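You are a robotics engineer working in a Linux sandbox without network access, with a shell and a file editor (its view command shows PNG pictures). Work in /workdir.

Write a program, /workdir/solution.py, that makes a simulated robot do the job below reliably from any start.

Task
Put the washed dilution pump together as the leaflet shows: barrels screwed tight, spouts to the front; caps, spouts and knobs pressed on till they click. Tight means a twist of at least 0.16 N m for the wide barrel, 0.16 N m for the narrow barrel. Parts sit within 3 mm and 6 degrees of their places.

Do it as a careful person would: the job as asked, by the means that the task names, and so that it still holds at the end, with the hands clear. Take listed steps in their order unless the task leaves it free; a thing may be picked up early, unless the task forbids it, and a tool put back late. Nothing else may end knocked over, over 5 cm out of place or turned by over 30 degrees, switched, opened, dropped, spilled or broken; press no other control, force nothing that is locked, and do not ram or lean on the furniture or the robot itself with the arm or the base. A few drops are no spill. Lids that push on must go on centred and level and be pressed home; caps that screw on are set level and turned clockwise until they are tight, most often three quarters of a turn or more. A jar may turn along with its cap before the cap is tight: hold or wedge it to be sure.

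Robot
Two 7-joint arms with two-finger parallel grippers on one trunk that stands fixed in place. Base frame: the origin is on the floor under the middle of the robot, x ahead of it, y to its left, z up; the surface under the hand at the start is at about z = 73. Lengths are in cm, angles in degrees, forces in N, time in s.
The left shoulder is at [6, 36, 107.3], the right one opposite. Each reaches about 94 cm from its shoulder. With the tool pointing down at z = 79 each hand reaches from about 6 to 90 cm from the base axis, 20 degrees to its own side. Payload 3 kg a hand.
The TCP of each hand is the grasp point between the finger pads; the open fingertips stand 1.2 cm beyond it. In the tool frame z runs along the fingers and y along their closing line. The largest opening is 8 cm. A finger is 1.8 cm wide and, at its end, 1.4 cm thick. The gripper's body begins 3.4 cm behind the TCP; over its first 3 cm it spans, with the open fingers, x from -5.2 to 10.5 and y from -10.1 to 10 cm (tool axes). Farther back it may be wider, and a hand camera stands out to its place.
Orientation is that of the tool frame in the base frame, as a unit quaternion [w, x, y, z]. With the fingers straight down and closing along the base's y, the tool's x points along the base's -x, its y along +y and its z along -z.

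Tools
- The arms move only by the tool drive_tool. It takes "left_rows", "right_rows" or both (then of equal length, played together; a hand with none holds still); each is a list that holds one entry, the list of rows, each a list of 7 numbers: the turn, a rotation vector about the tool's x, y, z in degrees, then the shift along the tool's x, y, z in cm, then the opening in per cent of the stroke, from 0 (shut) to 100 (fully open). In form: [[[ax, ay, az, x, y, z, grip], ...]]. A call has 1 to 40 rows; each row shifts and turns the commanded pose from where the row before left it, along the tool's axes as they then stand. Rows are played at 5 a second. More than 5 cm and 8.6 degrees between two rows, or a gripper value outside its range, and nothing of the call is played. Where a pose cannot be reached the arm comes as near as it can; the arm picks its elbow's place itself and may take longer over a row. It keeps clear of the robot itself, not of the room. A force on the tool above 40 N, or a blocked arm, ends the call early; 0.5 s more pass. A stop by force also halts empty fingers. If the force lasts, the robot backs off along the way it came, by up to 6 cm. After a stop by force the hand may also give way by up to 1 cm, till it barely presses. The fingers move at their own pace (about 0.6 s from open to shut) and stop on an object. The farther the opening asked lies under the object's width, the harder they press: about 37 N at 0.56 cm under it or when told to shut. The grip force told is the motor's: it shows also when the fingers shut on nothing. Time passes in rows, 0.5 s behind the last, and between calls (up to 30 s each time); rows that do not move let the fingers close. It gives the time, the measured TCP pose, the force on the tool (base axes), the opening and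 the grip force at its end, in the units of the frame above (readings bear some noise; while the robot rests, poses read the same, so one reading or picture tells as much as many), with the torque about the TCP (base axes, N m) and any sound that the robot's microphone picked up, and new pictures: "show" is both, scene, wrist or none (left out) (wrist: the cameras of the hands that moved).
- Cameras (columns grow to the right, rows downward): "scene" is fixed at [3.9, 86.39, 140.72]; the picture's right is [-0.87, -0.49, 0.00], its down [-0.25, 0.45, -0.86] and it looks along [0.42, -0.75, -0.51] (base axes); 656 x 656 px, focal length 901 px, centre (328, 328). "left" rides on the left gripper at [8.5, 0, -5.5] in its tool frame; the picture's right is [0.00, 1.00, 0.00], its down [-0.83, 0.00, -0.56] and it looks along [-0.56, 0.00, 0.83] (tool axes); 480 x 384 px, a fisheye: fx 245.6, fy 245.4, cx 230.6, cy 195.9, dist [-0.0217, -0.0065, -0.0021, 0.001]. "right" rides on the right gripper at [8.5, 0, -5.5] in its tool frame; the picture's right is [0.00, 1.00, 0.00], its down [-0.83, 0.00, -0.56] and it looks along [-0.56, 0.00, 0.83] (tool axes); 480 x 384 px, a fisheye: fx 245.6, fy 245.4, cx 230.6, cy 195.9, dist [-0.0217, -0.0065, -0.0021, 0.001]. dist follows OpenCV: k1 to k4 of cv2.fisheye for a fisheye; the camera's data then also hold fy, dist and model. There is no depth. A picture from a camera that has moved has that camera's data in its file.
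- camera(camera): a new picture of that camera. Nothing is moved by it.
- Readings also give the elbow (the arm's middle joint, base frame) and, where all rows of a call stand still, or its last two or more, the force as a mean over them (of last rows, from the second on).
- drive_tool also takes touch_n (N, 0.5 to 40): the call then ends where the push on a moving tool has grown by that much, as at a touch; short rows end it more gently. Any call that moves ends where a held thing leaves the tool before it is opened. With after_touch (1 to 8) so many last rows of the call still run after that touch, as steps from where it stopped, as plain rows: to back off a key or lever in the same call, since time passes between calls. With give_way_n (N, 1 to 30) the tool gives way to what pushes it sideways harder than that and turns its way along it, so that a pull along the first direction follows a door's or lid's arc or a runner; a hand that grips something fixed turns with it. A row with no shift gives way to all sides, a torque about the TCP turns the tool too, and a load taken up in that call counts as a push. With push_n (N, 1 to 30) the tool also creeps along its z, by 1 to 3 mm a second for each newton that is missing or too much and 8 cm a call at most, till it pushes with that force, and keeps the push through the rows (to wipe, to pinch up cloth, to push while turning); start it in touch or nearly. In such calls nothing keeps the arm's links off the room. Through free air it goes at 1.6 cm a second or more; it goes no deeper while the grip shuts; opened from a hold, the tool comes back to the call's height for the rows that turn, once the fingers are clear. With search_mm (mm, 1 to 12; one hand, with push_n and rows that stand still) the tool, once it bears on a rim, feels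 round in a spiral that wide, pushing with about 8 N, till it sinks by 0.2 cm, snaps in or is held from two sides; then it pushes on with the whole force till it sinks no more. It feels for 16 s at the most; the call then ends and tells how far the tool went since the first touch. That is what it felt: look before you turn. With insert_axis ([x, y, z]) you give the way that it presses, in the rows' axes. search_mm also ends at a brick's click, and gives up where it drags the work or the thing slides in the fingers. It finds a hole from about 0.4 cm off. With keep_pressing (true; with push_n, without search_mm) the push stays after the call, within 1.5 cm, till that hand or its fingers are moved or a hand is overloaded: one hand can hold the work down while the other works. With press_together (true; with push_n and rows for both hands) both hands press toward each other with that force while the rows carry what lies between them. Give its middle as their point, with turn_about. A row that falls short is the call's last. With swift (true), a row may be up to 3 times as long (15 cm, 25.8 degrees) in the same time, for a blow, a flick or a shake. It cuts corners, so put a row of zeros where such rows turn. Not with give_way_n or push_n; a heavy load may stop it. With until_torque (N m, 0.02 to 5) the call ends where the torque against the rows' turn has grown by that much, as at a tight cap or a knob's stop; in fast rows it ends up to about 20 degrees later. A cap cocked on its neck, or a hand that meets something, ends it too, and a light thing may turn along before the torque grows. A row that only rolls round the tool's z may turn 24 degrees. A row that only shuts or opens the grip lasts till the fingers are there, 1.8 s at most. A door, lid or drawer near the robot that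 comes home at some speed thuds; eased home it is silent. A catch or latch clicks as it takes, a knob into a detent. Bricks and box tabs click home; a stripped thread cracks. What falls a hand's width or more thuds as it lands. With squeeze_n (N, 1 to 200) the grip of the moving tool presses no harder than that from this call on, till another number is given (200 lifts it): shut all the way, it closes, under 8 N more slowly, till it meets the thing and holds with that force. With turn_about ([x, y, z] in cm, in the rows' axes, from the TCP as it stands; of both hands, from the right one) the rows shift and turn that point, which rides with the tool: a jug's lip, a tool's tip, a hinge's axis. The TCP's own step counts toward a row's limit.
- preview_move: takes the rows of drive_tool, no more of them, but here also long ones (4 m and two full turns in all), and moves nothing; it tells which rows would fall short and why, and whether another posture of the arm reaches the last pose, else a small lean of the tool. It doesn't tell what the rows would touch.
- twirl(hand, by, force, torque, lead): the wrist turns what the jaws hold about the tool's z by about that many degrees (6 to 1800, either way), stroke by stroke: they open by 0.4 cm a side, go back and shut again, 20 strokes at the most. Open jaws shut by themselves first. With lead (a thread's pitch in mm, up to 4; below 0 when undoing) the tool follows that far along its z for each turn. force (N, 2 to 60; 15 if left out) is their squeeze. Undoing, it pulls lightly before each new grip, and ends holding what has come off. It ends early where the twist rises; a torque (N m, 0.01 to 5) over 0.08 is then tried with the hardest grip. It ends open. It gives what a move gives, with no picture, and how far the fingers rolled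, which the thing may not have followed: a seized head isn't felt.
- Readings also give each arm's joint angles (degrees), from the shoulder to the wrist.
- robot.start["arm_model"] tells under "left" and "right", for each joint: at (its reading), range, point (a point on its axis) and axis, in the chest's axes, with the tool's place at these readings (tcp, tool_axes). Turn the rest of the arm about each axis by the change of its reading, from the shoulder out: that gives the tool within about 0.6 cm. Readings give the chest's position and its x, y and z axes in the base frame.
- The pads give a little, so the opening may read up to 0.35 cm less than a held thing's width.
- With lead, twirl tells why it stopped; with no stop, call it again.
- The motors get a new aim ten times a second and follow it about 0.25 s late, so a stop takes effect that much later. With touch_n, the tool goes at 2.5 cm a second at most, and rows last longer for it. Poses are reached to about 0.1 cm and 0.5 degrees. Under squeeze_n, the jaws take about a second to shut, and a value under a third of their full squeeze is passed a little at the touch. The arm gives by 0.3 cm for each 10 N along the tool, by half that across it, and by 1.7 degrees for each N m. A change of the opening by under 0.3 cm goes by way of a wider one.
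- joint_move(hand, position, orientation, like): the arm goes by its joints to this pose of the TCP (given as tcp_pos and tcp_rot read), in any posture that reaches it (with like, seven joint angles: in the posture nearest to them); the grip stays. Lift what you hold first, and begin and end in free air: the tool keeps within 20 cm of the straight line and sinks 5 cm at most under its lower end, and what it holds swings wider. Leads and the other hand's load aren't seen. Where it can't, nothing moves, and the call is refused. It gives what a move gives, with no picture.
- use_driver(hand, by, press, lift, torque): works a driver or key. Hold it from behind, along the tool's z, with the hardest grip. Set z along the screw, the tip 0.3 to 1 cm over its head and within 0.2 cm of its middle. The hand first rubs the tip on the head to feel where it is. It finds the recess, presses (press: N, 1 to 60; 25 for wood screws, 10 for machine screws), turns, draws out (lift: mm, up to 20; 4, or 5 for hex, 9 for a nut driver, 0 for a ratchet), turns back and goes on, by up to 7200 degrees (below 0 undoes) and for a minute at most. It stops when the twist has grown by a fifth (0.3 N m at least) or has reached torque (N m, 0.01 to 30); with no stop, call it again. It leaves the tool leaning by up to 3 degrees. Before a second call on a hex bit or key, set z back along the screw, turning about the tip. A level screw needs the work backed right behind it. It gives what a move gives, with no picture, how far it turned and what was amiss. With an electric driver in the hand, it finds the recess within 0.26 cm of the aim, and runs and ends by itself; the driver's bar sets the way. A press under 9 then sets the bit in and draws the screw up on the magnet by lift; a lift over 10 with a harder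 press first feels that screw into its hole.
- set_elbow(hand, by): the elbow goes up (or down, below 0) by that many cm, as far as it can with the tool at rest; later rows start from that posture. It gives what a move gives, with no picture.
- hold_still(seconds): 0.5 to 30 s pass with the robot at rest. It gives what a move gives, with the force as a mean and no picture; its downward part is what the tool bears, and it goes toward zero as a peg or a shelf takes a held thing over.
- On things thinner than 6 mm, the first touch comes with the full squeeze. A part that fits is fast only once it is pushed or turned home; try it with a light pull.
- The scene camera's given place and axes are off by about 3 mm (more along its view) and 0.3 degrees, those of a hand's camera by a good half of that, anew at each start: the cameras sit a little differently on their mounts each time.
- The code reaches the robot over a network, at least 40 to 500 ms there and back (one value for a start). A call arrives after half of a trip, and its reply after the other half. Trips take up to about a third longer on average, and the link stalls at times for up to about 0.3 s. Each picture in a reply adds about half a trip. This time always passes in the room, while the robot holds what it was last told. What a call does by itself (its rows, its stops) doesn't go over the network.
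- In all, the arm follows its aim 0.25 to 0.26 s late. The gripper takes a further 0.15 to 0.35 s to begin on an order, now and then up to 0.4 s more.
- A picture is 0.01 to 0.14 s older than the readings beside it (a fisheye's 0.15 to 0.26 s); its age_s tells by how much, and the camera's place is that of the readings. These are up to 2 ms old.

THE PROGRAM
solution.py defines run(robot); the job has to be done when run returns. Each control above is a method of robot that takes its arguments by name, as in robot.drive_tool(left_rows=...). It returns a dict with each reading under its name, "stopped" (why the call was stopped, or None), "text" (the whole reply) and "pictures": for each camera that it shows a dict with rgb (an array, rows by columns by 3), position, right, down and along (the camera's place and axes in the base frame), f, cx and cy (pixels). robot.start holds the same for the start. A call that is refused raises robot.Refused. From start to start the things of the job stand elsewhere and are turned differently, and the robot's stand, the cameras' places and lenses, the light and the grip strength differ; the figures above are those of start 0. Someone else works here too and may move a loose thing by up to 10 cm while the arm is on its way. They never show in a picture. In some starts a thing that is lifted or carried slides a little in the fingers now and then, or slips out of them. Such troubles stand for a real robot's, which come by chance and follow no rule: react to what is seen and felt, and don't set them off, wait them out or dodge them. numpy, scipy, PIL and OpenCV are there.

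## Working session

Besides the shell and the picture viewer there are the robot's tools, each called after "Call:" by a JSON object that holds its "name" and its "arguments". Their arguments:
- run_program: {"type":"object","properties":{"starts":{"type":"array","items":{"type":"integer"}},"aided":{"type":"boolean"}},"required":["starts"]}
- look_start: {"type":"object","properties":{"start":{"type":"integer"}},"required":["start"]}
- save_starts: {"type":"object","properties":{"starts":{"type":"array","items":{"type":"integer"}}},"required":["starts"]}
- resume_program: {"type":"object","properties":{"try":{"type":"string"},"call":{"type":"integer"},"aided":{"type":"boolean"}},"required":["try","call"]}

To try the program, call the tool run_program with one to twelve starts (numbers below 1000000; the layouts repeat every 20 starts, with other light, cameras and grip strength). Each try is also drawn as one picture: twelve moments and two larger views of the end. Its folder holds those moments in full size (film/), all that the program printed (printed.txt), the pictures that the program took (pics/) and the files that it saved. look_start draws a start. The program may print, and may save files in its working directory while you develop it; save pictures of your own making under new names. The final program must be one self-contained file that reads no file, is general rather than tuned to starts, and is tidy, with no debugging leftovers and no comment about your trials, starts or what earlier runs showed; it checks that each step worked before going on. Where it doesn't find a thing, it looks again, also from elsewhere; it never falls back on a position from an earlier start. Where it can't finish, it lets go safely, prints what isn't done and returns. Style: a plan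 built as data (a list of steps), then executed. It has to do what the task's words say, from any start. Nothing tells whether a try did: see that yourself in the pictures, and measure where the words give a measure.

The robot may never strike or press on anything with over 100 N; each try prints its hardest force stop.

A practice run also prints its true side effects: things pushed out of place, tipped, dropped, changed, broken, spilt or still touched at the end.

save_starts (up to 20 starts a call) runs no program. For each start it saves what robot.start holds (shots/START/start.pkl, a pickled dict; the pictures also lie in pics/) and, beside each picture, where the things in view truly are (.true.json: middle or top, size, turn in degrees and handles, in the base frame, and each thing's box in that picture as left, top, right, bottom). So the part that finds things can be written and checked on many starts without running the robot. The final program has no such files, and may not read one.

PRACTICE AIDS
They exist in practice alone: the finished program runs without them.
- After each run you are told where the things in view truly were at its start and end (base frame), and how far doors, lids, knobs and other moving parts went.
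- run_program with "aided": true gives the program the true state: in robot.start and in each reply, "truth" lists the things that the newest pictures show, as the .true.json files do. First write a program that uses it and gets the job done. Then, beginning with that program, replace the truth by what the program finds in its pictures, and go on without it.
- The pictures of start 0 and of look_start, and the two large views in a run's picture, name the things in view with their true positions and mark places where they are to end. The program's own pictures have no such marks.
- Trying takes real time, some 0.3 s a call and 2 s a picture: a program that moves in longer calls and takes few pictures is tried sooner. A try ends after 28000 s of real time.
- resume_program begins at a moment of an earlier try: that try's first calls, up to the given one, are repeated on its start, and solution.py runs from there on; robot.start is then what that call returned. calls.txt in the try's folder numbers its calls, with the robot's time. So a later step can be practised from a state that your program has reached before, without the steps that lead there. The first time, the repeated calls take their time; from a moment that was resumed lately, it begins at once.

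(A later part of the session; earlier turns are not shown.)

```bash
cd /workdir && cat src/f_robot.py src/g_world.py
```

```text
# ----------------------------------------------------------------------------- arms and hands

STROKE = 8.0


class Trouble(Exception):
    """A step did not go as planned."""


class Arm:
    """The arm's own geometry, to judge which tool poses it reaches at ease."""
    EASY = np.array([0.0, 25.0, 0.0, 100.0, 0.0, 55.0, 0.0])

    def __init__(self, model, chest):
        self.at = np.array(model["at"], float)
        self.low, self.high = np.array(model["range"], float).T
        self.points, self.axes = carry(chest, model["point"]), np.array(model["axis"]) @ chest[:3, :3].T
        self.tool = chest @ pose_of(model["tcp"], np.array(model["tool_axes"], float).T)
        self.hand = np.sign(self.axes[0, 2])
        self.mid_yaw = self.yaw(self.tool, 0) + self.hand * (self.at[6] - (self.low[6] + self.high[6]) / 2)

    def yaw(self, tools, middle=None):
        """The tool's turn about its own axis, counted from the arm's direction and within the wrist's range."""
        middle = self.mid_yaw if middle is None else middle
        upright = swing(tools[..., :3, 2], -Z) @ tools[..., :3, :3]
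        return middle + wrap(heading(-upright[..., 0]) - heading(tools[..., :3, 3] - self.points[0]) - middle)

    def tool_at(self, positions, pointing, yaws):
        return pose_of(positions, swing(-Z, pointing) @ turn(Z, yaws + heading(positions - self.points[0])) @ DOWN)

    def forward(self, joints):
        moved, points, axes = np.eye(4) + np.zeros((len(joints), 4, 4)), [], []
        for point, axis, change in zip(self.points, self.axes, (joints - self.at).T):
            points.append(carry(moved, point))
            axes.append(moved[:, :3, :3] @ axis)
            rot = turn(axis, change)
            moved = moved @ pose_of(point - rot @ point, rot)
        return moved @ self.tool, np.stack(points, 1), np.stack(axes, 1)

    def spheres(self, joints):
        """Middles of spheres that hold the arm and, the last three, the hand."""
        tools, points, _ = self.forward(joints)
        hand = carry(tools, [(0, 0, -21), (0, 5, -7), (0, -5, -7), (5.5, 0, -7)])
        return np.concatenate([np.linspace(points[:, 1], points[:, 3], 3, axis=1)[:, 1:-1],
                               np.linspace(points[:, 3], points[:, 4], 7, axis=1), hand], 1)

    def posture(self, tools):
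        """For each tool pose: how strained the arm is there (over 50: out of reach), and its joint angles."""
        joints = np.tile(self.EASY, (len(tools), 1))
        joints[:, 0] = self.hand * heading(tools[:, :3, 3] - self.points[0])
        joints[:, 6] = (self.low[6] + self.high[6]) / 2 - self.hand * (self.yaw(tools) - self.mid_yaw)
        for settling in np.linspace(1, -0.5, 24).clip(0):
            reached, points, axes = self.forward(joints)
            miss = np.hstack([tools[:, :3, 3] - reached[:, :3, 3],
                              0.4 * turn_vector(tools[:, :3, :3] @ np.swapaxes(reached[:, :3, :3], 1, 2))])
            slope = np.concatenate([np.radians(np.cross(axes, reached[:, None, :3, 3] - points)), 0.4 * axes], 2)
            wish = 0.4 * (joints.clip(self.low + 20, self.high - 20) - joints)
            wish[:, 2] -= 0.15 * settling * joints[:, 2]
            left = miss - np.einsum("nj,njk->nk", settling * wish, slope)
            pull = np.linalg.solve(np.swapaxes(slope, 1, 2) @ slope + 0.002 * np.eye(6), left[..., None])
            step = settling * wish + (slope @ pull)[..., 0]
            step *= 25 / np.abs(step).max(1, keepdims=True).clip(25)
            joints = (joints + step).clip(self.low + 3, self.high - 3)
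        cramped = ramp(np.minimum(joints - self.low, self.high - joints), 25, 3) ** 2
        crooked = ramp(np.abs(joints[:, 2]), 25, 90) + ramp(np.abs(joints[:, 4]), 45, 120) + ramp(joints[:, 5], 15, -10)
        stretched = ramp(joints[:, 3], 55, 30) ** 2
        return 100 * ramp(length(miss), 0.05, 0.3) + 4 * cramped.sum(1) + 2 * crooked + 5 * stretched, joints


class Link:
    """The robot's calls, with the newest readings and the cameras."""

    def __init__(self, robot):
        self.robot, self.reading, self.cameras = robot, dict(robot.start), {}
        self.clicked = False
        chest = pose_of(self.reading["chest position"], np.array(self.reading["chest axes"], float).T)
        self.hands = [Hand(self, side, Arm(self.reading["arm_model"][side], chest)) for side in ("left", "right")]

    def call(self, control, **arguments):
        try:
            reply = getattr(self.robot, control)(**arguments)
        except self.robot.Refused as refusal:
            raise Trouble(f"{control} was refused: {refusal}") from refusal
        self.reading.update({key: value for key, value in reply.items() if value is not None})
        for sound in re.findall(r"snap|pop", "".join(re.findall(r"heard:.*", reply["text"]))):
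            self.clicked = sound == "snap"
        return reply

    def views(self, reply):
        pictures = reply.get("pictures") or {}
        return [View(self.cameras.setdefault(hand.side, Camera(pictures[hand.side])), pictures[hand.side], hand.pose, hand.opening)
                for hand in self.hands if hand.side in pictures]

    def drive(self, paths, rest=2, **options):
        """Moves hands along paths of tool poses, together, and lets them come to rest."""
        count = max(len(path) for path in paths.values()) + rest
        rows = {hand: hand.rows(path, count) for hand, path in paths.items()}
        calls = -(-count // 40)
        for call, chunk in enumerate(np.array_split(np.arange(count), calls), 1):
            given = {key: value for key, value in options.items() if key != "show" or call == calls}
            reply = self.call("drive_tool", **{f"{hand.side}_rows": [rows[hand][chunk].tolist()] for hand in rows}, **given)
            if reply.get("stopped"):
                break
        return reply


class Hand:
    def __init__(self, link, side, arm):
        self.link, self.side, self.arm = link, side, arm
        self.grip = 100.0

    def read(self, name):
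        return np.array(self.link.reading[f"{self.side}_{name}"], float)

    @property
    def pose(self):
        return pose_of(self.read("tcp_pos"), Rotation.from_quat(np.roll(self.read("tcp_rot"), -1)).as_matrix())

    @property
    def opening(self):
        return float(self.read("opening"))

    @property
    def joints(self):
        return self.read("joint angles")

    def rows(self, path, count=0):
        poses = np.concatenate([self.pose[None], path, np.repeat(path[-1:], max(0, count - len(path)), 0)])
        steps = inverse(poses[:-1]) @ poses[1:]
        return np.column_stack([turn_vector(steps[:, :3, :3]), steps[:, :3, 3], np.full(len(steps), self.grip)])

    def line(self, start, end, pitch=4.5, degrees=8.2, eased=True):
        """Tool poses from start to end, turning the way that the wrist's range allows."""
        ends = np.stack([start, end])
        yaws = self.arm.yaw(ends)
        angle = length(turn_vector(start[:3, :3].T @ end[:3, :3]))
        if angle < 15:
            yaws[1] = yaws[0] + wrap(yaws[1] - yaws[0])
        least = max(1, int(length(end[:3, 3] - start[:3, 3]) / pitch), int(angle / degrees))
        for count in itertools.count(least):
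            share = np.linspace(0, 1, count + 1)
            if eased:
                share = share - 0.7 * np.sin(2 * np.pi * share) / (2 * np.pi) * min(1.0, 8 / count)
            poses = self.arm.tool_at(*[np.multiply.outer(1 - share, a) + np.multiply.outer(share, b)
                                       for a, b in (ends[:, :3, 3], ends[:, :3, 2], yaws)])
            steps = inverse(poses[:-1]) @ poses[1:]
            if length(steps[:, :3, 3]).max() <= pitch and length(turn_vector(steps[:, :3, :3])).max() <= degrees:
                return poses[1:]

    def path(self, corners, pitch=4.5):
        """Poses along straight lines through the corners, with a short rest at each."""
        lines = [self.line(a, b, pitch, eased=pitch > 1) for a, b in zip([self.pose, *corners], corners)]
        return np.concatenate([np.concatenate([line, line[-1:]]) for line in lines])[:-1]

    def go(self, *corners, pitch=4.5, **options):
        return self.link.drive({self: self.path(corners, pitch)}, **options)

    def shift(self, by, **options):
        return self.go(shifted(self.pose, by), **options)

    def stay(self, rows=1, **options):
        return self.link.drive({self: self.pose[None]}, rest=rows - 1, **options)

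    def open_to(self, width, **options):
        self.grip = float(np.clip(100 * width / STROKE, 0, 100))
        return self.stay(**options)

    def swing_to(self, target, joints):
        x, y, z, w = Rotation.from_matrix(target[:3, :3]).as_quat().tolist()
        return self.link.call("joint_move", hand=self.side, position=target[:3, 3].tolist(), orientation=[w, x, y, z],
                              like=joints.tolist())

    def feel(self, target, pitch=0.5, touch=4.0, **options):
        """Goes slowly to the target, or till it touches something."""
        return self.go(target, pitch=pitch, touch_n=touch, **options)

    def push_down(self, force, rows=6, **options):
        return self.stay(rows, push_n=force, insert_axis=(-self.pose[2, :3]).tolist(), **options)

    def off(self, target):
        return length(target[:3, 3] - self.pose[:3, 3])

    def settle(self, target, within=0.07, tries=3):
        """Trims the tool's place, by its readings, till it is at the target."""
        for _ in range(tries):
            if self.off(target) < within or self.feel(target, 0.25).get("stopped"):
                break

    def picture(self):
        return self.link.views(self.link.call("camera", camera=self.side))[0]

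# ----------------------------------------------------------------------------- what stands on the table

TABLE = 73.0
WORK_AREA = (22, -56), (100, 58)
SURE = 0.36


class World:
    """The pump's base, the mats, the parts, and the heights of everything else."""

    def __init__(self, kinds):
        self.parts = [Part(kind) for kind in kinds]
        self.base, self.table, self.mats, self.leaflet = None, TABLE, [], None
        self.clutter = np.zeros((0, 3))
        self.ground = Sheet((20, -62), (108, 62), 0.5)
        self.heights = None
        self.mirages, self.sockets = [], []

    def solids(self, without=()):
        return [(BASE, self.base)] + [(part.kind.shape, part.pose) for part in self.parts
                                      if part.pose is not None and part not in without]

    def obstacles(self, without=(), bold=False):
        """Points on everything that stands on the table. Bold leaves out low things, whose heights are rough."""
        clutter = self.clutter[self.clutter[:, 2] > self.table + 3.5] if bold else self.clutter
        points = np.concatenate([clutter - 0.4 * Z] + [carry(pose, shape.skin) for shape, pose in self.solids(without)])
        return points[points[:, 2] > self.table + 0.3]

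    def floor(self, points, margin=0.0):
        level = np.full(points.shape[:-1], self.table)
        for _, pose in self.mats:
            level[(np.abs(carry(inverse(pose), points)[..., :2]) < np.array([9, 15]) + margin).all(-1)] = self.table + 0.8
        return level

    def vacant(self, points, without=(), depth=0.0):
        """Whether these points lie outside all known things."""
        points = np.atleast_2d(points)
        return all(shape.distance(carry(inverse(pose), points)).min() > -depth for shape, pose in self.solids(without)
                   if length(points[0] - carry(pose, shape.middle)) < shape.reach + 10)

    def find_base(self, views):
        found = []
        for _, plate in Sheet(*WORK_AREA).rectangles(views, "white", (13, 21.8), TABLE + 1.4, 2):
            for side in (0, 180):
                near = best_views(views, plate[:3, 3], 6)
                pose = fit(BASE, plate @ pose_of(-1.4 * Z, turn(Z, side)), near, LEVEL)
                found.append((match(BASE, pose, near), pose))
        score, pose = max(found, key=lambda item: item[0], default=(0, None))
        if score < 0.42:
            raise Trouble("the pump's base is not to be seen")
        self.move_base(pose)

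    def find_mats(self, views):
        self.mats = [(MAT, fit(MAT, shifted(top, -0.8 * Z), views, LEVEL, windows=(4, 2, 1.5)))
                     for score, top in Sheet(*WORK_AREA).rectangles(views, "white", (18, 30), self.table + 0.8, 2) if score > 0.7]

    def calibrate(self, views):
        """Finds the base's place and how the cameras sit on their mounts, together."""
        start = shifted(self.base, (TABLE - self.base[2, 3]) * Z)
        self.move_base(fit(BASE, start, views, (2, 2, 0.05, 0.01, 0.01, 10), calibrate=True))
        self.table = self.base[2, 3]

    def move_base(self, pose):
        for part in self.parts:
            if part.fitted:
                part.pose = pose @ inverse(self.base) @ part.pose
        self.base = pose

    def follow_base(self, views):
        """Checks that the base is where it was, or near; it is loose on the table."""
        pose = fit(BASE, self.base, views, (0.5, 0.5, 0.01, 0.01, 0.01, 3), windows=(7, 5, 3, 2, 1.5))
        score = match(BASE, pose, views)
        if score > 0.25 and score > match(BASE, self.base, views) + 0.08:
            self.move_base(pose)
        return score > 0.25

    def seated(self, step, view):
        return True

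    def candidates(self, kind, sheet, views, lies, raised=0.0):
        def allowed(spot):
            return (self.vacant(spot, depth=-0.25) and not (kind.is_ball and self.buried(spot))
                    and (self.leaflet is None or not self.under_leaflet(spot)[2])
                    and not any(k is kind and length(spot - at) < 2 for k, at in self.mirages))

        found = hunt(kind, sheet, views, self.table + raised, lies, allowed, lambda spot: self.floor(spot[None], -1.0)[0] + raised)
        return [(score, pose) for score, pose in found if self.plausible(kind, pose)]

    def buried(self, point):
        tall = self.clutter[self.clutter[:, 2] > self.table + 5]
        return np.sum(length(tall[:, :2] - point[:2]) < 0.8) > 1

    def plausible(self, kind, pose):
        """A loose part neither sinks into anything nor floats."""
        skin, middle = carry(pose, kind.shape.skin), carry(pose, kind.shape.middle)
        on_base = BASE.distance(carry(inverse(self.base), skin)).min() < 0.6
        others = np.concatenate([carry(at, np.vstack([shape.skin, shape.middle])) for shape, at in self.solids()])
        return (self.table - 0.7 < skin[:, 2].min() and (on_base or skin[:, 2].min() < self.table + 2.6)
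                and self.vacant(skin, depth=0.4) and self.vacant(middle) and kind.shape.gaps(pose[None], others, 0)[0] > -0.4)

    def put(self, part, pose):
        """Notes where a part is, and strikes what had been mapped there as something unknown."""
        part.pose = part.kind.squared(pose)
        part.last_seen = part.middle
        self.clutter = self.clutter[part.kind.shape.distance(carry(inverse(part.pose), self.clutter)) > 1.5]

    def refit(self, kind, pose, views, spread=1.0):
        """Fits a loose part to the views, without letting it sink into what it rests on."""
        pose = fit(kind.shape, pose, views, spread * np.array([0.5, 0.5, 0.5, 10, 10, 20]))
        gap = kind.shape.lowest(pose) - self.floor(carry(pose, kind.shape.middle)[None], -0.5)[0]
        if gap < -0.1 or kind.is_ball and gap < 0.35:
            pose = fit(kind.shape, shifted(pose, -gap * Z), views, (0.3, 0.3, 0.005, 3, 3, 5), windows=(3, 2, 1.5))
        return pose

    def recognise(self, part, views, span):
        """Finds the part, however it lies, in close views of the place where it was last seen."""
        part.pose, centre = None, part.last_seen
        twin = next((p for p in self.parts if p is not part and p.kind.is_ball and part.kind.is_ball and not p.fitted), None)
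        sheet = Sheet(centre - span, centre + span, 0.125 if span < 6 else 0.25)
        near_base = BASE.distance(carry(inverse(self.base), centre[None]))[0] < span
        found = []
        for kind in [part.kind] + ([twin.kind] if twin else []):
            for raised in (0.0, 5.0)[:1 + int(near_base and span > 6)]:
                for _, pose in self.candidates(kind, sheet, views, [0 * Z, *kind.lies], raised)[:3]:
                    pose = self.refit(kind, pose, views)
                    found.append((kind.proof(pose, views), kind, pose))
        found = [item for item in found if item[0] > SURE and self.plausible(*item[1:])]
        if found:
            _, kind, pose = max(found, key=lambda item: item[0] - 0.004 * length(item[2][:2, 3] - centre[:2]))
            if kind is not part.kind:
                part.last_seen = centre if twin.pose is None else twin.last_seen
            self.put(part if kind is part.kind else twin, pose)
        return part.pose is not None

    def assign(self, kinds, sheet, views, least, upright=False):
        """Gives the lost parts of these kinds the best places that the pictures show, surest first."""
        lost = [part for part in self.parts if part.pose is None and part.kind in kinds]
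        found = [(score, kind, pose) for kind in dict.fromkeys(part.kind for part in lost)
                 for score, pose in self.candidates(kind, sheet, views, [0 * Z] if upright else [0 * Z, *kind.lies])]
        for score, kind, pose in sorted(found, key=lambda item: -item[0]):
            part = next((part for part in lost if part.kind is kind and part.pose is None), None)
            if part and score > least and self.plausible(kind, pose):
                self.put(part, pose)

    def survey(self, views):
        """Finds everything anew in views of the whole table."""
        for part in self.parts:
            if not part.fitted:
                part.pose = part.last_seen = None
        self.find_base(views)
        self.calibrate(views)
        self.find_mats(views)
        self.find_leaflet(views)
        self.clutter = self.clutter[:0]
        sheet, kinds = Sheet(*WORK_AREA), [part.kind for part in self.parts if not part.kind.is_ball]
        self.assign(kinds, sheet, views, 0.43, upright=True)
        self.assign(kinds, sheet, views, 0.3)
        self.map_clutter(views)
        for kind in (LARGE_BALL, SMALL_BALL):
            self.assign([kind], sheet, views, 0.05)

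    def find_leaflet(self, views):
        """The leaflet's foot lies on the border of something tall, and it faces the pump."""
        tall = ndimage.binary_opening(carve(self.ground, views, self.solids(), self.mats, self.table) > self.table + 8, iterations=8)
        border = (ndimage.binary_dilation(tall) & ~ndimage.binary_erosion(tall, iterations=5, border_value=1))[::3, ::3]
        feet = np.insert(self.ground.place(3 * np.argwhere(border)), 2, self.table, 1)
        feet = feet[np.abs(feet[:, 1]) < 42]
        yaws = heading(feet - self.base[:3, 3])[:, None] + np.arange(-40, 41, 4)
        guesses = pose_of(feet[:, None], turn(Z, yaws)).reshape(-1, 4, 4)
        likely = distinct([(score, pose) for score, pose in zip(bright_sheet(guesses, views), guesses) if score > 0.2], 3)
        poses = [fit(LEAFLET, guess, views, LEVEL, windows=(10, 7, 5, 3, 2)) for _, guess in likely[:4]]
        self.leaflet = max([(0.5, None)] + [(match(LEAFLET, pose, views), pose) for pose in poses], key=lambda item: item[0])[1]

    def under_leaflet(self, points, margin=0.0):
        """For each point: how far it lies behind the leaflet's foot and to its side, and whether the leaflet hides it."""
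        x, y, _ = np.moveaxis(carry(inverse(self.leaflet), points), -1, 0)
        return x, np.abs(y), (np.abs(y) < 21 + margin * (1 + x / 4)) & (x > -margin) & (x < 20)

    def map_clutter(self, views):
        heights = carve(self.ground, views, self.solids(), self.mats, self.table)
        places = np.column_stack([self.ground.places, heights.ravel()])
        if self.leaflet is not None:
            behind, aside, hidden = self.under_leaflet(places, 2.5)
            places[hidden, 2] = self.table + ((aside < 21.5) * ((behind + 0.5) * 1.73).clip(0, 26.6))[hidden]
        places[places[:, 2] < self.floor(places, 1.5) + 0.8, 2] = self.table
        self.heights = heights = ndimage.grey_opening(places[:, 2].reshape(heights.shape), 2)
        tops = cv2.dilate(heights, np.ones((2, 2), np.uint8), anchor=(0, 0))[::2, ::2]
        feet = cv2.erode(tops, np.ones((3, 3), np.uint8))
        cells = np.argwhere(tops > self.table + 0.5)
        self.clutter = np.array([(*self.ground.place(2 * cell + 0.5), z) for cell in cells
                                 for z in np.arange(tops[tuple(cell)], feet[tuple(cell)] - 0.1, -1.5)]).reshape(-1, 3)

    def free_spots(self, without=()):
        """Places on the bare table, with the free room round each."""
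        places = np.column_stack([self.ground.places, self.heights.ravel()])
        taken = ((places[:, 2] > self.table) | (self.floor(places) > self.table)).reshape(self.heights.shape)
        for shape, pose in self.solids(without):
            cells = ((carry(pose, shape.skin)[:, :2] - self.ground.low) / self.ground.pitch).astype(int)
            taken[tuple(cells.clip(0, np.array(taken.shape) - 1).T)] = True
        taken[:16] = True
        room = ndimage.distance_transform_edt(~taken) * self.ground.pitch
        return places.reshape(*room.shape, 3)[::4, ::4].reshape(-1, 3), room[::4, ::4].ravel()
```

```bash
cd /workdir && cat src/h_planning.py src/j_plan.py
```

```text
# ----------------------------------------------------------------------------- choosing grips, views and ways

LENS, GAZE = np.array([8.5, 0, -5.5]), unit([-0.56, 0, 0.83])
LINK_RADIUS = 6.5
SIDE_LIMIT = 56.0           # arms and hands stay this near to the robot's middle line
TRAVEL_ROOM = 2.5
BACK_OFF = 2.0              # the fingers come and go along their own length for this far


def backed(tool, by=BACK_OFF):
    return tool @ pose_of(np.multiply.outer(by, -Z))


@dataclass(eq=False)
class Hold:
    """A hand's hold on a part: the tool's pose for taking it, and the part's pose in the tool frame."""
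    hand: Hand
    part: Part
    grip: Grip
    tool: np.ndarray
    inside: np.ndarray
    cost: float


class Planner:
    def __init__(self, world, hands):
        self.world, self.hands = world, hands
        self.parks = {hand: pose_of((42, 38 * np.sign(hand.arm.points[0, 1]), 112), DOWN) for hand in hands}
        self.parked = {hand: hand.arm.posture(self.parks[hand][None])[1] for hand in hands}

    def other(self, hand):
        return self.hands[1 - self.hands.index(hand)]

    def hand_room(self, tools, opening, points):
        """Free room round the fingers and round the rest of the hand."""
        over_floor = HAND.lowest(tools) - self.world.floor(tools[:, :3, 3], 10)
        return (fingers_shape(round(opening, 1)).gaps(tools, points, TRAVEL_ROOM + 0.1),
                np.minimum(HAND.gaps(tools, points, TRAVEL_ROOM + 0.1), over_floor))

    def arm_room(self, hand, joints, points):
        """Free room between the arm and the things, the table, the sides and the other arm at rest."""
        mine, other = hand.arm.spheres(joints), self.other(hand)
        beside = cKDTree(other.arm.spheres(self.parked[other])[0]).query(mine)[0] - LINK_RADIUS
        within = np.minimum(SIDE_LIMIT - np.abs(mine[..., 1]), beside).min(1)
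        things = cKDTree(points).query(mine[:, :-3], distance_upper_bound=15)[0]
        return np.minimum(within, np.minimum(things, mine[:, :-3, 2] - self.world.table).min(1)) - LINK_RADIUS

    def rate(self, hands, tools, opening, points):
        """For each hand, the cost of each tool pose: infinite if it is out of reach or too near to something."""
        costs = {hand: np.full(len(tools), np.inf) for hand in hands}
        if not len(tools):
            return costs
        fingers, body = self.hand_room(tools, opening, points)
        slack = np.minimum(fingers / 0.8, body / 2.5)
        free = np.flatnonzero(slack > 0.15)
        for hand in hands if len(free) else ():
            strain, joints = hand.arm.posture(tools[free])
            least = np.minimum(slack[free], self.arm_room(hand, joints, points) / 5).clip(None, 1)
            costs[hand][free] = np.where((least > 0.15) & (strain < 50), strain + 10 * (1 - least) ** 2, np.inf)
        return costs

    def cheapest(self, costs, tools, opening, points, own):
        """The index of the cheapest tool pose that the hand can leave both with the part and without it."""
        rises = np.outer((0.7, 1.5, 2.5, 4, 6, 8, 11), Z)
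        for index in np.argsort(costs)[:40]:
            if np.isfinite(costs[index]):
                back = backed(tools[index], np.linspace(0.3, 1, 3) * BACK_OFF)
                empty = self.hand_room(np.concatenate([back, shifted(back[-1], rises)]), opening, np.concatenate([points, own[index]]))
                fingers, body = np.hstack([empty, self.hand_room(shifted(tools[index], rises), max(opening - 1.3, 0), points)])
                if fingers.min() > 0.1 and body.min() > 0.25:
                    return index
        return None

    def holds(self, part):
        """The best way for each hand to take the part with each of its grips."""
        kind, points = part.kind, self.world.obstacles([part], bold=len(part.misses) > 2)
        own = carry(part.pose, kind.shape.skin)
        floor = max(self.world.floor(part.middle[None], 2.5)[0], own[:, 2].min() - 0.1)
        spun = part.pose @ pose_of(rot=turn(Z, kind.spins))
        found = []
        for grip in kind.grips:
            tools = spun @ grip.tool
            tips = fingers_shape(round(grip.opening, 1)).lowest(tools)
            tools = shifted(tools, np.outer((floor + 0.15 - tips).clip(0), Z))
            inside = inverse(tools) @ spun
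            x, y, z = np.moveaxis(carry(inside, grip.line), -1, 0)
            bite = np.minimum(0.9 - np.abs(x), 0.95 - np.abs(z - 0.2)).max(1)
            fit = ((tilt_of(tools) > 128) & (bite > 0.2) & (np.abs(y).max(1) < 0.25)
                   & (fingers_shape(round(grip.width, 1)).gaps(tools, own, 1) > -0.15) & (HAND.gaps(tools, own, 1) > 0.25))
            fit &= (np.abs(tools[:, 2, 1]) < 0.43) | (grip.width < 0.6)
            for miss in part.misses:
                fit &= (length(tools[:, :3, 3] - miss[:3, 3]) > 1.5) | (length(turn_vector(tools[:, :3, :3] @ miss[:3, :3].T)) > 25)
            tools, inside = tools[fit], inside[fit]
            extra = grip.cost + 8 * (0.6 - bite[fit]).clip(0) + 8 * np.abs(tools[:, 2, 1]) + (180 - tilt_of(tools)) / 30
            for hand, costs in self.rate(self.hands, tools, grip.opening, points).items():
                best = self.cheapest(costs + extra, tools, grip.opening, points, [own] * len(tools))
                if best is not None:
                    found.append(Hold(hand, part, grip, tools[best], inside[best], costs[best] + extra[best]))
        return sorted(found, key=lambda hold: hold.cost)

    def placing(self, hold, goals, extra):
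        """The cost and the part's pose of the best goal at which the hand can let go of it."""
        points, opening = self.world.obstacles([hold.part]), hold.grip.opening
        tools = goals @ inverse(hold.inside)
        fit = (tilt_of(tools) > 70) & (fingers_shape(round(opening, 1)).lowest(tools) > self.world.floor(tools[:, :3, 3], 2.5) + 0.1)
        costs = self.rate([hold.hand], tools[fit], opening, points)[hold.hand] + extra[fit]
        best = self.cheapest(costs, tools[fit], opening, points, carry(goals[fit], hold.part.kind.shape.skin))
        return (np.inf, None) if best is None else (costs[best], goals[fit][best])

    def seats(self, step):
        """The part's poses at the end of its way in, with what each costs."""
        lifts = np.arange(0, step.play + 0.01, 0.3)
        spun = self.world.base @ step.entered @ pose_of(rot=turn(Z, step.kind.spins))
        return np.concatenate([shifted(spun, lift * Z) for lift in lifts]), np.repeat(3 * lifts, len(spun))

    def stands(self, part, tilt):
        """Poses on the bare table from which the part comes to rest upright, or more so than with this tilt."""
        kind, (places, room) = part.kind, self.world.free_spots([part])
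        awkward = 1.5 * (14 - room).clip(0) + 0.15 * length(places - part.last_seen) + 0.15 * length(places - (50, 8, TABLE))
        awkward += 0.6 * np.maximum(40 - places[:, 0], places[:, 0] - 70).clip(0) + 0.5 * (np.abs(places[:, 1]) - 28).clip(0)
        spots = distinct([(-awkward[k], pose_of(places[k])) for k in np.argsort(awkward)[:150] if room[k] > kind.shape.reach + 2], 8)[:3]
        leans = {0: 0.0}
        for lean in range(8, 150, 8) if kind.spins == ROUND and tilt > 30 else ():
            rest = kind.topples_to(lean + 8)
            if rest < tilt - 20:
                leans[lean] = leans[-lean] = rest / 6 + abs(lean - rest) / 6
        goals = [(kind.resting(turn(Z, yaw) @ turn(Y, lean), spot[:3, 3] + lift * Z), cost + 5 * lift - 0.3 * worth)
                 for worth, spot in spots for lean, cost in leans.items() for yaw in range(0, 360, 30) for lift in (0, 0.5)]
        return np.array([goal for goal, _ in goals]).reshape(-1, 4, 4), np.array([cost for _, cost in goals])

    def pairing(self, holds, goals, extra, enough=np.inf):
        """The hold that is best for both taking the part and letting it go at one of the goals."""
        best = enough, None
        for hold in holds:
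            if hold.cost < best[0]:
                best = min(best, (hold.cost + self.placing(hold, goals, extra)[0], hold), key=lambda item: item[0])
        return best

    def viewpoint(self, hands, target, distance, earlier=(), without=(), steep=False):
        """A hand and a tool pose from which its camera has the target in clear view, unlike the earlier views."""
        yaw, pitch, away = grid(np.arange(0, 360, 30), (-15, 0, 17, 34), distance * np.array([1, 1.25, 1.6, 2])).T
        rots = turn(Z, yaw) @ DOWN @ turn(Y, pitch)
        tools = pose_of(target - (rots @ (LENS + np.outer(away, GAZE))[..., None])[..., 0], rots)
        eyes, everything = carry(tools, LENS), self.world.obstacles()
        sight = target + np.linspace(0.12, 0.8, 16)[:, None, None] * (eyes - target)
        hidden = cKDTree(self.world.obstacles(without)).query(sight, distance_upper_bound=2)[0].min(0)
        extra = 8 * (away / distance - 1) + 8 * ramp(hidden, 1.6, 0.6) + (np.abs(pitch - 34) if steep else np.abs(pitch - 5) / 8)
        for view in earlier:
            extra += 12 * ramp(angle_between(eyes - target, view.eye - target), 45, 10)
        extra[np.minimum(*self.hand_room(tools, STROKE, everything)) < TRAVEL_ROOM] = np.inf
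        found = []
        for hand in hands:
            strain, joints = hand.arm.posture(tools)
            costs = extra + strain + np.abs(joints - hand.joints).max(1) / 60 + 100 * (self.arm_room(hand, joints, everything) < 2)
            found.append((costs.min(), hand, tools[costs.argmin()]))
        cost, hand, tool = min(found, key=lambda item: item[0])
        if cost > 60:
            raise Trouble("there is no place to look from")
        return hand, tool

    def travel_room(self, tools, opening, points, hold):
        room = np.minimum(*self.hand_room(tools, opening, points))
        if hold:
            shape, poses = hold.part.kind.shape, tools @ hold.inside
            over_floor = shape.lowest(poses) - self.world.floor(tools[:, :3, 3], 5)
            room = np.minimum(room, np.minimum(shape.gaps(poses, points, TRAVEL_ROOM + 0.1), over_floor))
        return room

    def crossing(self, hand, target, hold):
        """The lowest poses over the hand and over the target between which the arm swings clear, and its joints at the end."""
        points, opening = self.world.obstacles(), max(hand.opening, hand.grip * STROKE / 100)
        rises = np.array([0, 1.5, 3, 4.5, 6, 8, 10, 13, 16, 20, 25, 30])
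        ends = [shifted(pose, np.outer(rises, Z)) for pose in (hand.pose, target)]
        (_, starts), (strain, goals) = (hand.arm.posture(poses) for poses in ends)
        starts = starts - starts[0] + hand.joints
        open_ends = [np.flatnonzero(self.travel_room(poses, opening, points, hold) > TRAVEL_ROOM) for poses in ends]
        best = -np.inf, None
        for a, b in sorted(itertools.product(*open_ends), key=lambda pair: rises[pair[0]] + rises[pair[1]]):
            if strain[b] < 50:
                count = 3 + int(length(ends[0][a, :3, 3] - ends[1][b, :3, 3]) / 2.5 + np.abs(goals[b] - starts[a]).max() / 12)
                joints = np.linspace(starts[a], goals[b], count)
                room = min(self.travel_room(hand.arm.forward(joints)[0], opening, points, hold).min(),
                           self.arm_room(hand, joints[1:], points).min() + 1.5)
                best = max(best, (room, (ends[0][a], ends[1][b], goals[b], ends[1][open_ends[1][0]])), key=lambda item: item[0])
                if room > TRAVEL_ROOM - 0.3:
                    break
        if best[0] < 1:
            raise Trouble("there is no clear way there")
        return best[1]


# ----------------------------------------------------------------------------- the plan

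@dataclass(frozen=True)
class Step:
    """One part's way into the pump. Heights are those of its foot over the table."""
    kind: Kind
    place: tuple            # x and y in the base's frame
    mouth: float            # where it first meets the pump
    entry: float            # how far down the hand takes it
    seat: float             # where it ends
    finish: str = "rest"    # rest, screw or click
    play: float = 0.0       # how much higher it may be let go
    yaw: float = 0.0

    @property
    def entered(self):
        return pose_of((*self.place, self.entry), turn(Z, self.yaw))

    @property
    def home(self):
        return pose_of((*self.place, self.seat), turn(Z, self.yaw))

    @property
    def overtravel(self):
        return 0.0 if self.play else 0.35


WIDE, NARROW = (1.7, 4.5), (1.7, -4.5)

PLAN = [
    Step(LARGE_BALL, WIDE, mouth=6.2, entry=6.0, seat=3.0, play=0.9),
    Step(SMALL_BALL, NARROW, mouth=6.2, entry=6.3, seat=3.3, play=0.9),
    Step(BLUE_CAGE, WIDE, mouth=6.2, entry=5.0, seat=5.0),
    Step(ORANGE_CAGE, NARROW, mouth=6.2, entry=5.0, seat=5.0),
    Step(WIDE_BARREL, WIDE, mouth=7.7, entry=5.9, seat=5.0, finish="screw"),
    Step(NARROW_BARREL, NARROW, mouth=7.7, entry=5.9, seat=5.0, finish="screw"),
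    Step(WIDE_PLUNGER, WIDE, mouth=13.5, entry=7.8, seat=7.7, play=1.2),
    Step(NARROW_PLUNGER, NARROW, mouth=13.5, entry=7.8, seat=7.7, play=1.2),
    Step(BLUE_CAP, WIDE, mouth=17.05, entry=12.7, seat=12.7, finish="click"),
    Step(ORANGE_CAP, NARROW, mouth=17.05, entry=12.7, seat=12.7, finish="click"),
    Step(SPOUT_KIND, (-3.7, 4.5), mouth=5.0, entry=3.85, seat=3.85, finish="click", yaw=180),
    Step(SPOUT_KIND, (-3.7, -4.5), mouth=5.0, entry=3.85, seat=3.85, finish="click", yaw=180),
    Step(BAR_KIND, (1.7, 0.0), mouth=17.05, entry=15.2, seat=15.2, yaw=90),
    Step(KNOB_KIND, WIDE, mouth=17.05, entry=16.0, seat=16.0, finish="click"),
    Step(KNOB_KIND, NARROW, mouth=17.05, entry=16.0, seat=16.0, finish="click"),
]


def run(robot):
    fitter, left = Fitter(robot, PLAN), list(PLAN)
    try:
        fitter.prepare()
        while left and fitter.carry_out(left[0]):
            print(f"{left.pop(0).kind.name}: in place")
        fitter.finish()
    except Trouble as trouble:
        print(trouble)
    print("not done: " + ", ".join(step.kind.name for step in left) if left else "the pump is put together")
```

```bash
cd /workdir && cat src/i_skills.py; cat dev/hooks.py
```

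```text
# ----------------------------------------------------------------------------- doing the work

# For each look over the table: the cameras' x, the left one's y, the right one's y, the hands' turn and their lean.
SURVEY = ((34, 38, -8, 0, 15), (34, 14, -32, 0, 15), (56, 14, -32, 0, 15),
          (56, 38, -8, 0, 15), (78, 38, -8, 170, 25), (78, 14, -32, 170, 25))
SURVEY_HEIGHT = 105.0
TIGHT = 0.25                # N m, with a margin over what counts as tight
THREAD = 3.0                # mm a turn
ATTEMPTS = 12


class Fitter:
    """Carries out the steps of the plan, one hand at a time."""

    def __init__(self, robot, plan):
        self.link = Link(robot)
        self.hands = self.link.hands
        self.world = World([step.kind for step in plan])
        self.planner = Planner(self.world, self.hands)
        self.hold, self.overview = None, []

    # ---- getting about

    def check(self, hand, reply, target=None):
        """Raises if the move lost the part, was stopped or fell short."""
        if self.hold and self.hold.hand is hand and hand.opening < min(0.6 * self.hold.grip.width, self.hold.grip.width - 0.2):
            part, self.hold = self.hold.part, None
            part.last_seen, part.misses = np.array([*hand.pose[:2, 3], self.world.table + 1]), []
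            part.dropped = True
            raise Trouble(f"the {part.kind.name} slipped from the fingers")
        if target is not None and hand.off(target) > 1.0:
            raise Trouble(f"the {hand.side} hand did not get there: {reply.get('stopped')}")

    def cross(self, hand, target):
        hold = self.hold if self.hold and self.hold.hand is hand else None
        top, over, joints, low = self.planner.crossing(hand, target, hold)
        if hand.off(top) > 0.5:
            self.check(hand, hand.go(top, pitch=3.0, rest=0))
        self.check(hand, hand.swing_to(over, joints), over)
        if hand.off(low) > 1.0:
            self.check(hand, hand.go(low, pitch=3.0, rest=1), low)
        if hand.off(target) > 1.0:
            self.check(hand, hand.feel(target), target)

    def park(self, hand):
        if hand.off(self.planner.parks[hand]) > 3:
            self.cross(hand, self.planner.parks[hand])

    def travel(self, hand, target):
        self.park(self.planner.other(hand))
        self.cross(hand, target)

    def rise(self, hand, slowly, height, **options):
        """Goes straight up, slowly at first."""
        start = hand.pose
        middle = shifted(start, slowly * Z)
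        path = [hand.line(start, middle, 0.6, eased=False)] + [hand.line(middle, shifted(start, height * Z), 2.0)] * (height > slowly)
        return self.link.drive({hand: np.concatenate(path)}, **options)

    # ---- looking

    def snap(self, hand):
        return self.link.views(hand.stay(show="wrist"))[0]

    def look(self, hands, target, distance, earlier=(), **options):
        hand, tool = self.planner.viewpoint(hands, target, distance, earlier, **options)
        self.travel(hand, tool)
        return hand, self.snap(hand)

    def survey(self):
        """Looks over the whole table with both hands and finds what is on it."""
        left, right = self.hands
        self.link.drive({hand: hand.path([shifted(hand.pose, max(0.1, SURVEY_HEIGHT - hand.pose[2, 3]) * Z)]) for hand in self.hands}, rest=0)
        self.overview = []
        for x, left_y, right_y, yaw, lean in SURVEY:
            paths = {}
            for hand, y, side in ((left, left_y, -1), (right, right_y, 1)):
                rot = turn(Z, side * yaw) @ DOWN @ turn(Y, lean)
                paths[hand] = hand.path([pose_of((*((x, y, 0) - rot @ LENS)[:2], SURVEY_HEIGHT), rot)])
            self.overview += self.link.views(self.link.drive(paths, show="wrist"))
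        self.world.survey(self.overview)
        for hand in (right, left):
            self.park(hand)

    def study_base(self, hands, count):
        """Takes close views of the base, for its place and for the cameras' mounts."""
        views = []
        for hand in hands:
            own = []
            for _ in range(count):
                own.append(self.look([hand], carry(self.world.base, 5 * Z), 21, own)[1])
            views += own
        return views

    def locate(self, part):
        """Looks closely at the place where the part was last seen, and round it."""
        views, hands = [], self.hands
        for distance in (28, 26, 22, 20) if part.dropped else (21, 19, 26):
            hand, view = self.look(hands, part.last_seen, distance, views, without=[part])
            views, hands = views[-1:] + [view], [hand]
            if len(views) > 1 and any(self.world.recognise(part, views, span) for span in (4, 18 if part.dropped else 13)):
                if max(length(view.eye - part.middle) for view in views) < 27 or distance <= 20:
                    break
        if part.pose is None:
            self.world.mirages.append((part.kind, part.last_seen))
            part.last_seen = None
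            raise Trouble(f"the {part.kind.name} is not where it was")
        part.dropped = False
        return views

    def seek(self, part):
        """Picks the next likeliest place of a lost part: from the last look over the table, else from a new one."""
        self.world.assign([part.kind], Sheet(*WORK_AREA), self.overview, 0.2)
        if part.last_seen is None:
            self.world.mirages = []
            self.survey()
        if part.last_seen is None:
            raise Trouble(f"the {part.kind.name} is nowhere to be seen")

    def measure(self, view):
        """Finds how the held part sits in the fingers, and tells how far that is from what was thought."""
        hold, shape = self.hold, self.hold.part.kind.shape
        before, axes = view.tool @ hold.inside, view.tool[:3, :3]
        slid = [turned(before, turn(axes[:, 1], angle), view.tool[:3, 3]) for angle in range(-30, 31, 6)]
        shifts = grid(np.linspace(-0.9, 0.9, 13), [0], np.linspace(-0.6, 1.5, 15)) @ axes.T
        poses = [fit(shape, pose, [view], (0.15, 0.03, 0.15, 0.7, 5, 0.7), axes) for pose in (before, scan(shape, slid, shifts, [view])[0][1])]
        pose = poses[int(match(shape, poses[1], [view]) > match(shape, poses[0], [view]) + 0.1)]
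        if hold.part.kind.is_ball:
            pose = shifted(before, carry(pose, shape.middle) - carry(before, shape.middle))
        hold.inside = inverse(view.tool) @ pose
        return length(carry(pose, shape.hull) - carry(before, shape.hull)).max()

    # ---- taking and putting

    def take(self, hold, views):
        hand, part, shape = hold.hand, hold.part, hold.part.kind.shape
        top = carry(part.pose, shape.hull)[:, 2].max()
        part.misses.append(hold.tool)
        self.travel(hand, shifted(hold.tool, (top + TRAVEL_ROOM + 0.2 - fingers_shape(STROKE).lowest(hold.tool)) * Z))
        view = self.link.views(hand.open_to(hold.grip.opening, rows=2, show="wrist"))[0]
        pose = fit(shape, part.pose, views + [view], (0.3, 0.3, 0.3, 3, 3, 3), windows=(4, 3, 2, 1.5))
        if part.kind.proof(pose, [view]) < 0.15:
            part.misses.pop()
            raise Trouble(f"the {part.kind.name} has been moved")
        tool = shifted(hold.tool, (carry(pose, shape.middle) - part.middle) * (1, 1, 0))
        if not hand.feel(tool).get("stopped"):
            hand.settle(tool, within=0.12, tries=2)
        if hand.off(tool) < 0.5:
            hand.open_to(0)
        if hand.off(tool) > 0.5 or not -0.45 < hand.opening - hold.grip.width < 0.3:
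            hand.open_to(hold.grip.opening)
            self.rise(hand, 3, 3)
            raise Trouble(f"the fingers did not get the {part.kind.name}")
        hold.inside = shifted(hold.inside, (tool[:3, 3] - hand.pose[:3, 3]) @ tool[:3, :3] * (1, 0, 1))
        self.hold, part.pose = hold, None
        self.check(hand, self.rise(hand, 1.8, 3))

    def let_go(self):
        hold, self.hold = self.hold, None
        hold.hand.open_to(hold.grip.opening, rows=2)
        self.world.put(hold.part, hold.hand.pose @ hold.inside)

    def approach(self, goals_of, headroom):
        """Brings the held part over the best of some goals, checks it there by eye, and gives the tool's pose at the goal."""
        hold = self.hold
        for _ in range(3):
            _, goal = self.planner.placing(hold, *goals_of())
            if goal is None:
                break
            self.travel(hold.hand, shifted(goal, (headroom(goal) + TRAVEL_ROOM + 0.3) * Z) @ inverse(hold.inside))
            view = self.snap(hold.hand)
            self.check(hold.hand, {})
            if self.measure(view) < 0.6:
                return goal, view
        raise Trouble(f"the {hold.part.kind.name} can't be put there as it is held")

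    def stand_down(self, tilt=180):
        """Puts the held part on a free spot of the table, as upright as the hold allows."""
        hand, part = self.hold.hand, self.hold.part
        goal, _ = self.approach(lambda: self.planner.stands(part, tilt), lambda goal: 0)
        self.check(hand, hand.feel(shifted(goal, -0.15 * Z) @ inverse(self.hold.inside), pitch=0.3, touch=3))
        self.let_go()
        part.misses = []
        self.rise(hand, 4, 4)

    def sink(self, step, tool):
        """Lowers the part into its place, feeling for the way in wherever it is held up. Tells whether it is in."""
        hand = self.hold.hand
        above = shifted(tool, max(0, step.mouth + 0.4 - step.entry) * Z)
        if not hand.feel(above).get("stopped"):
            hand.settle(above)
        for _ in range(4):
            deepest = shifted(hand.pose, (tool[2, 3] - step.overtravel - hand.pose[2, 3]) * Z)
            reply = hand.feel(deepest, pitch=0.3, touch=3)
            self.check(hand, reply)
            left = hand.pose[2, 3] - tool[2, 3]
            if left < 0.45 and step.finish != "screw":
                return True
            self.check(hand, hand.push_down(8, rows=3, search_mm=4))
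            sunk = left - (hand.pose[2, 3] - tool[2, 3])
            if left - sunk < 0.45 or sunk < 0.15:
                return abs(left - sunk) < 0.45
        return False

    def insert(self, step):
        hand = self.hold.hand
        for _ in range(3):
            base = self.world.base
            goal, view = self.approach(lambda: self.planner.seats(step), lambda goal: max(0, step.mouth - step.entry))
            if not self.world.follow_base([view]):
                self.refind_base(hand)
                continue
            tool = self.world.base @ inverse(base) @ goal @ inverse(self.hold.inside)
            self.link.clicked = False
            if self.sink(step, tool):
                return
            height = tool[2, 3] + step.mouth - step.entry + 1 - hand.pose[2, 3]
            self.check(hand, self.rise(hand, max(height, 1), max(height, 1)))
        raise Trouble(f"the {step.kind.name} would not go in")

    def refind_base(self, hand):
        views = []
        for _ in range(3):
            views.append(self.look([hand], carry(self.world.base, 5 * Z), 34, views)[1])
        self.world.find_base(views)

    def click(self, step):
        hand = self.hold.hand
        for force in (12, 20, 30):
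            if not self.link.clicked:
                hand.push_down(force)
        hand.open_to(self.hold.grip.opening, rows=2)
        for _ in range(2):
            if not self.link.clicked:
                self.rise(hand, 0.3, 0.3)
                hand.open_to(0)
                hand.push_down(30, rows=8)
                hand.open_to(self.hold.grip.opening, rows=2)
        self.let_go()
        if not self.link.clicked:
            raise Trouble(f"the {step.kind.name} did not click")

    def screw(self, step):
        hold, hand = self.hold, self.hold.hand
        barrel = self.world.base @ step.entered
        along = inverse(hand.pose) @ barrel
        if length(along[:2, 3]) > 0.2 or tilt_of(along) < 178:
            self.let_go()
            hold.part.pose = barrel
            upright = [h for h in self.planner.holds(hold.part) if h.hand is hand and tilt_of(h.inside) > 179 and h.inside[2, 3] > 5]
            if not upright:
                raise Trouble(f"the {step.kind.name} can't be gripped from above")
            self.rise(hand, 3, 3)
            self.travel(hand, shifted(upright[0].tool, 5 * Z))
            hand.open_to(upright[0].grip.opening)
            hand.feel(upright[0].tool)
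            hand.settle(upright[0].tool)
            hand.open_to(0)
        hand.push_down(5, rows=3)
        self.hold, hold.part.pose, rolled = None, barrel, 0.0
        for _ in range(2):
            reply = self.link.call("twirl", hand=hand.side, by=1300, force=30, torque=TIGHT, lead=THREAD)
            rolled += float(reply.get("fingers rolled") or 0)
            hand.grip = 100 * hand.opening / STROKE
            if "rose to the torque" in reply["text"]:
                if rolled > 700:
                    return
                self.link.call("twirl", hand=hand.side, by=-rolled - 90, force=30, lead=-THREAD)
                hand.open_to(hold.grip.opening)
                break
        raise Trouble(f"the {step.kind.name} did not come tight")

    def inspect(self, step, hand):
        """Draws back from the part and checks by eye that it sits in its place."""
        view = self.link.views(self.rise(hand, 3, 7, show="wrist"))[0]
        if step.kind.is_ball:
            view = self.look([hand], carry(self.world.base @ step.home, 2 * Z), 19, steep=True)[1]
        self.world.follow_base([view])
        return self.world.seated(step, view)

    # ---- one step

    def attempt(self, step, part):
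        if part.last_seen is None:
            self.seek(part)
        views = self.locate(part)
        holds, tilt = self.planner.holds(part), tilt_of(part.pose)
        for hold in holds:
            hold.cost += 2.0 * (hold.hand.off(self.planner.parks[hold.hand]) < 3)
        holds.sort(key=lambda hold: hold.cost)
        cost, hold = self.planner.pairing(holds, *self.planner.seats(step))
        detour = self.planner.pairing(holds, *self.planner.stands(part, tilt), cost - 14)[1] if cost > 18 else None
        if not (hold or detour):
            part.misses += [shifted(part.pose, 50 * Z)] * 3
            raise Trouble(f"there is no room to take the {part.kind.name}")
        self.take(detour or hold, views)
        if detour:
            self.stand_down(tilt)
            return False
        self.insert(step)
        {"screw": self.screw, "click": self.click, "rest": lambda step: self.let_go()}[step.finish](step)
        if not self.inspect(step, hold.hand):
            raise Trouble(f"the {part.kind.name} does not sit in its place")
        part.pose, part.fitted = self.world.base @ step.home, True
        return True

    def free_hand(self):
        """Puts down what is held, on the table if there is any way to."""
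        if self.hold:
            try:
                self.stand_down()
            except Trouble as trouble:
                print(f"  {trouble}")

    def carry_out(self, step):
        for _ in range(ATTEMPTS):
            loose = [part for part in self.world.parts if part.kind is step.kind and not part.fitted]
            part = min(loose, key=lambda part: (part.last_seen is None, len(part.misses)))
            try:
                if self.attempt(step, part):
                    return True
            except Trouble as trouble:
                print(f"  {trouble}")
                self.free_hand()
        return False

    def prepare(self):
        self.survey()
        self.world.calibrate(self.overview + self.study_base(self.hands[::-1], 3))

    def finish(self):
        self.free_hand()
        for hand in self.hands:
            self.park(hand)
# development hooks: logging against the truth
NAMES={'large ball':'large valve ball','small ball':'small valve ball','blue cage':'blue valve cage','orange cage':'orange valve cage','blue cap':'blue barrel cap','orange cap':'orange barrel cap','knob':'red knob'}
import traceback, resource, builtins
def dev_run(robot, stop=None, go=None):
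    spy=Spy(robot); say=spy.say; log=open('log.txt','w',buffering=1); records=[]
    def out(*a,**k):
        if k: return builtins.print(*a,**k)
        s=' '.join(str(x) for x in a); builtins.print(f"[{spy.n} t{spy.last['clock']:.0f}]",s,file=log); say(s)
    globals()['print']=out
    def err(kind,pose):
        r=spy.shots[-1]; mid=carry(pose,kind.shape.middle)
        c=[t for t in r.get('truth') or [] if t['name']==NAMES.get(kind.name,kind.name)]
        if not c: return f'at {mid} tilt {tilt_of(pose):.0f}'
        t=min(c,key=lambda t:length(t['centre']-mid)); return f"at {mid} err {mid-t['centre']} tilt {tilt_of(pose):.0f}/{t['tilt']}"
    def idx(views): return [v.shot for v in views]
    def wrap_(cls,name,after):
        f=getattr(cls,name)
        def g(self,*a,**k):
            t=time.process_time(); r=f(self,*a,**k); after(self,r,time.process_time()-t,*a,**k); return r
        setattr(cls,name,g)
    def views(self,r,t,reply):
        for v in r: v.shot=(len(spy.shots)-1,[h for h in self.cameras if self.cameras[h] is v.camera][0])
    wrap_(Link,'views',views)
    def rec(self,r,t,part,vs,span):
        records.append(('recognise',part.kind.name,idx(vs),span,part.last_seen,part.pose))
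        out('  recognise',part.kind.name,span,f'{t:.1f}s',idx(vs),(err(part.kind,part.pose),round(part.kind.proof(part.pose,vs),2)) if r else 'NO')
    wrap_(World,'recognise',rec)
    def parts(self,r,t,vs):
        out(f'  survey {t:.0f}s base',self.base[:3,3],f'{heading(self.base[:3,0]):.1f}',len(self.clutter),'; '.join(p.kind.name+(' LOST' if p.pose is None else f' {p.middle[0]:.0f},{p.middle[1]:.0f}') for p in self.parts if not p.fitted))
    wrap_(World,'survey',parts)
    wrap_(World,'calibrate',lambda self,r,t,vs: out('  calibrate',self.base[:3,3],f'{heading(self.base[:3,0]):.2f}',*[c.mount for c in {id(v.camera):v.camera for v in vs}.values()]))
    fb=World.follow_base
    def follow(self,vs):
        b=self.base; m=match(BASE,b,vs); r=fb(self,vs); records.append(('base',idx(vs),b,self.base))
        if self.base is not b or not r or m<.35: out(f'  base {m:.2f}->{match(BASE,self.base,vs):.2f}',r,self.base[:3,3]-b[:3,3],idx(vs))
        return r
    World.follow_base=follow
    def seated(self,r,t,step,v):
        records.append(('seated',PLAN.index(step),idx([v]),self.base)); P=self.base@step.home
        out('  seated',r,idx([v]),f'{step.kind.proof(P,[v]):.2f}',err(step.kind,P))
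    wrap_(World,'seated',seated)
    me=Fitter.measure
    def measure(self,v):
        b=self.hold.inside; r=me(self,v); h=self.hold; k=h.part.kind; records.append(('measure',k.name,idx([v]),b,h.inside))
        out(f'  in hand {r:.2f}',idx([v]),carry(h.inside,k.shape.middle)-carry(b,k.shape.middle),np.round(turn_vector(h.inside[:3,:3]@b[:3,:3].T),1),f'{match(k.shape,v.tool@h.inside,[v]):.2f}',err(k,v.tool@h.inside)); return r
    Fitter.measure=measure
    ta=Fitter.take
    def take(self,h,vs):
        out('  take',h.hand.side,f'cost {h.cost:.1f} tilt {180-tilt_of(h.tool):.0f} yaw {h.hand.arm.yaw(h.tool):.0f} pitch {180-tilt_of(h.inside):.0f} w {h.grip.width}',h.tool[:3,3]); return ta(self,h,vs)
    Fitter.take=take
    wrap_(Fitter,'sink',lambda self,r,t,step,tool: out('  sink',r,self.hold.hand.pose[:3,3]-tool[:3,3],f'tilt {180-tilt_of(tool):.0f}','click' if self.link.clicked else ''))
    wrap_(Planner,'holds',lambda self,r,t,part: t>3 and out(f'  holds {t:.1f}s',len(r)))
    wrap_(Planner,'pairing',lambda self,r,t,*a: (t>3 or r[0]>12) and out(f'  pairing {t:.1f}s {r[0]:.1f}',r[1] is not None))
    wrap_(Planner,'crossing',lambda self,r,t,*a: t>2 and out(f'  crossing {t:.1f}s'))
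    F=[]; init=Fitter.__init__
    def init_(self,*a): init(self,*a); F.append(self)
    Fitter.__init__=init_
    def state():
        f=F[0]; w=f.world
        return dict(leaflet=w.leaflet,base=w.base,table=w.table,mats=[m[1] for m in w.mats],clutter=w.clutter,heights=w.heights,parts=[(p.pose,p.last_seen,p.fitted,p.dropped) for p in w.parts],mounts={h:c.mount for h,c in f.link.cameras.items()},call=spy.n,grips=[h.grip for h in f.hands],shot=len(spy.shots))
    states=[]; co=Fitter.carry_out
    def carry_out(self,step):
        states.append(state()); pickle.dump((states,records),open('states.pkl','wb'))
        if os.path.exists('/workdir/STOP') or stop is not None and PLAN.index(step)>=stop: raise Trouble('stopped for development')
        return co(self,step)
    Fitter.carry_out=carry_out
    at=Fitter.attempt
    def attempt(self,step,part):
        if os.path.exists('/workdir/STOP') or os.path.exists('STOP'): raise SystemError('stopped')
        spy.save(); return at(self,step,part)
    Fitter.attempt=attempt
    try: (go or run)(spy)
    except Exception: out(traceback.format_exc())
    if F and F[0].world.base is not None: states.append(state())
    pickle.dump((states,records),open('states.pkl','wb'))
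    spy.camera(camera='scene'); spy.save(); out('cpu',round(time.process_time()),'MB',resource.getrusage(0).ru_maxrss//1000)

def survey_only(spy):
    def stop(self,views): raise Trouble('pictures only')
    World.find_base=stop
    try: Fitter(spy,PLAN).survey()
    except Trouble: pass
```

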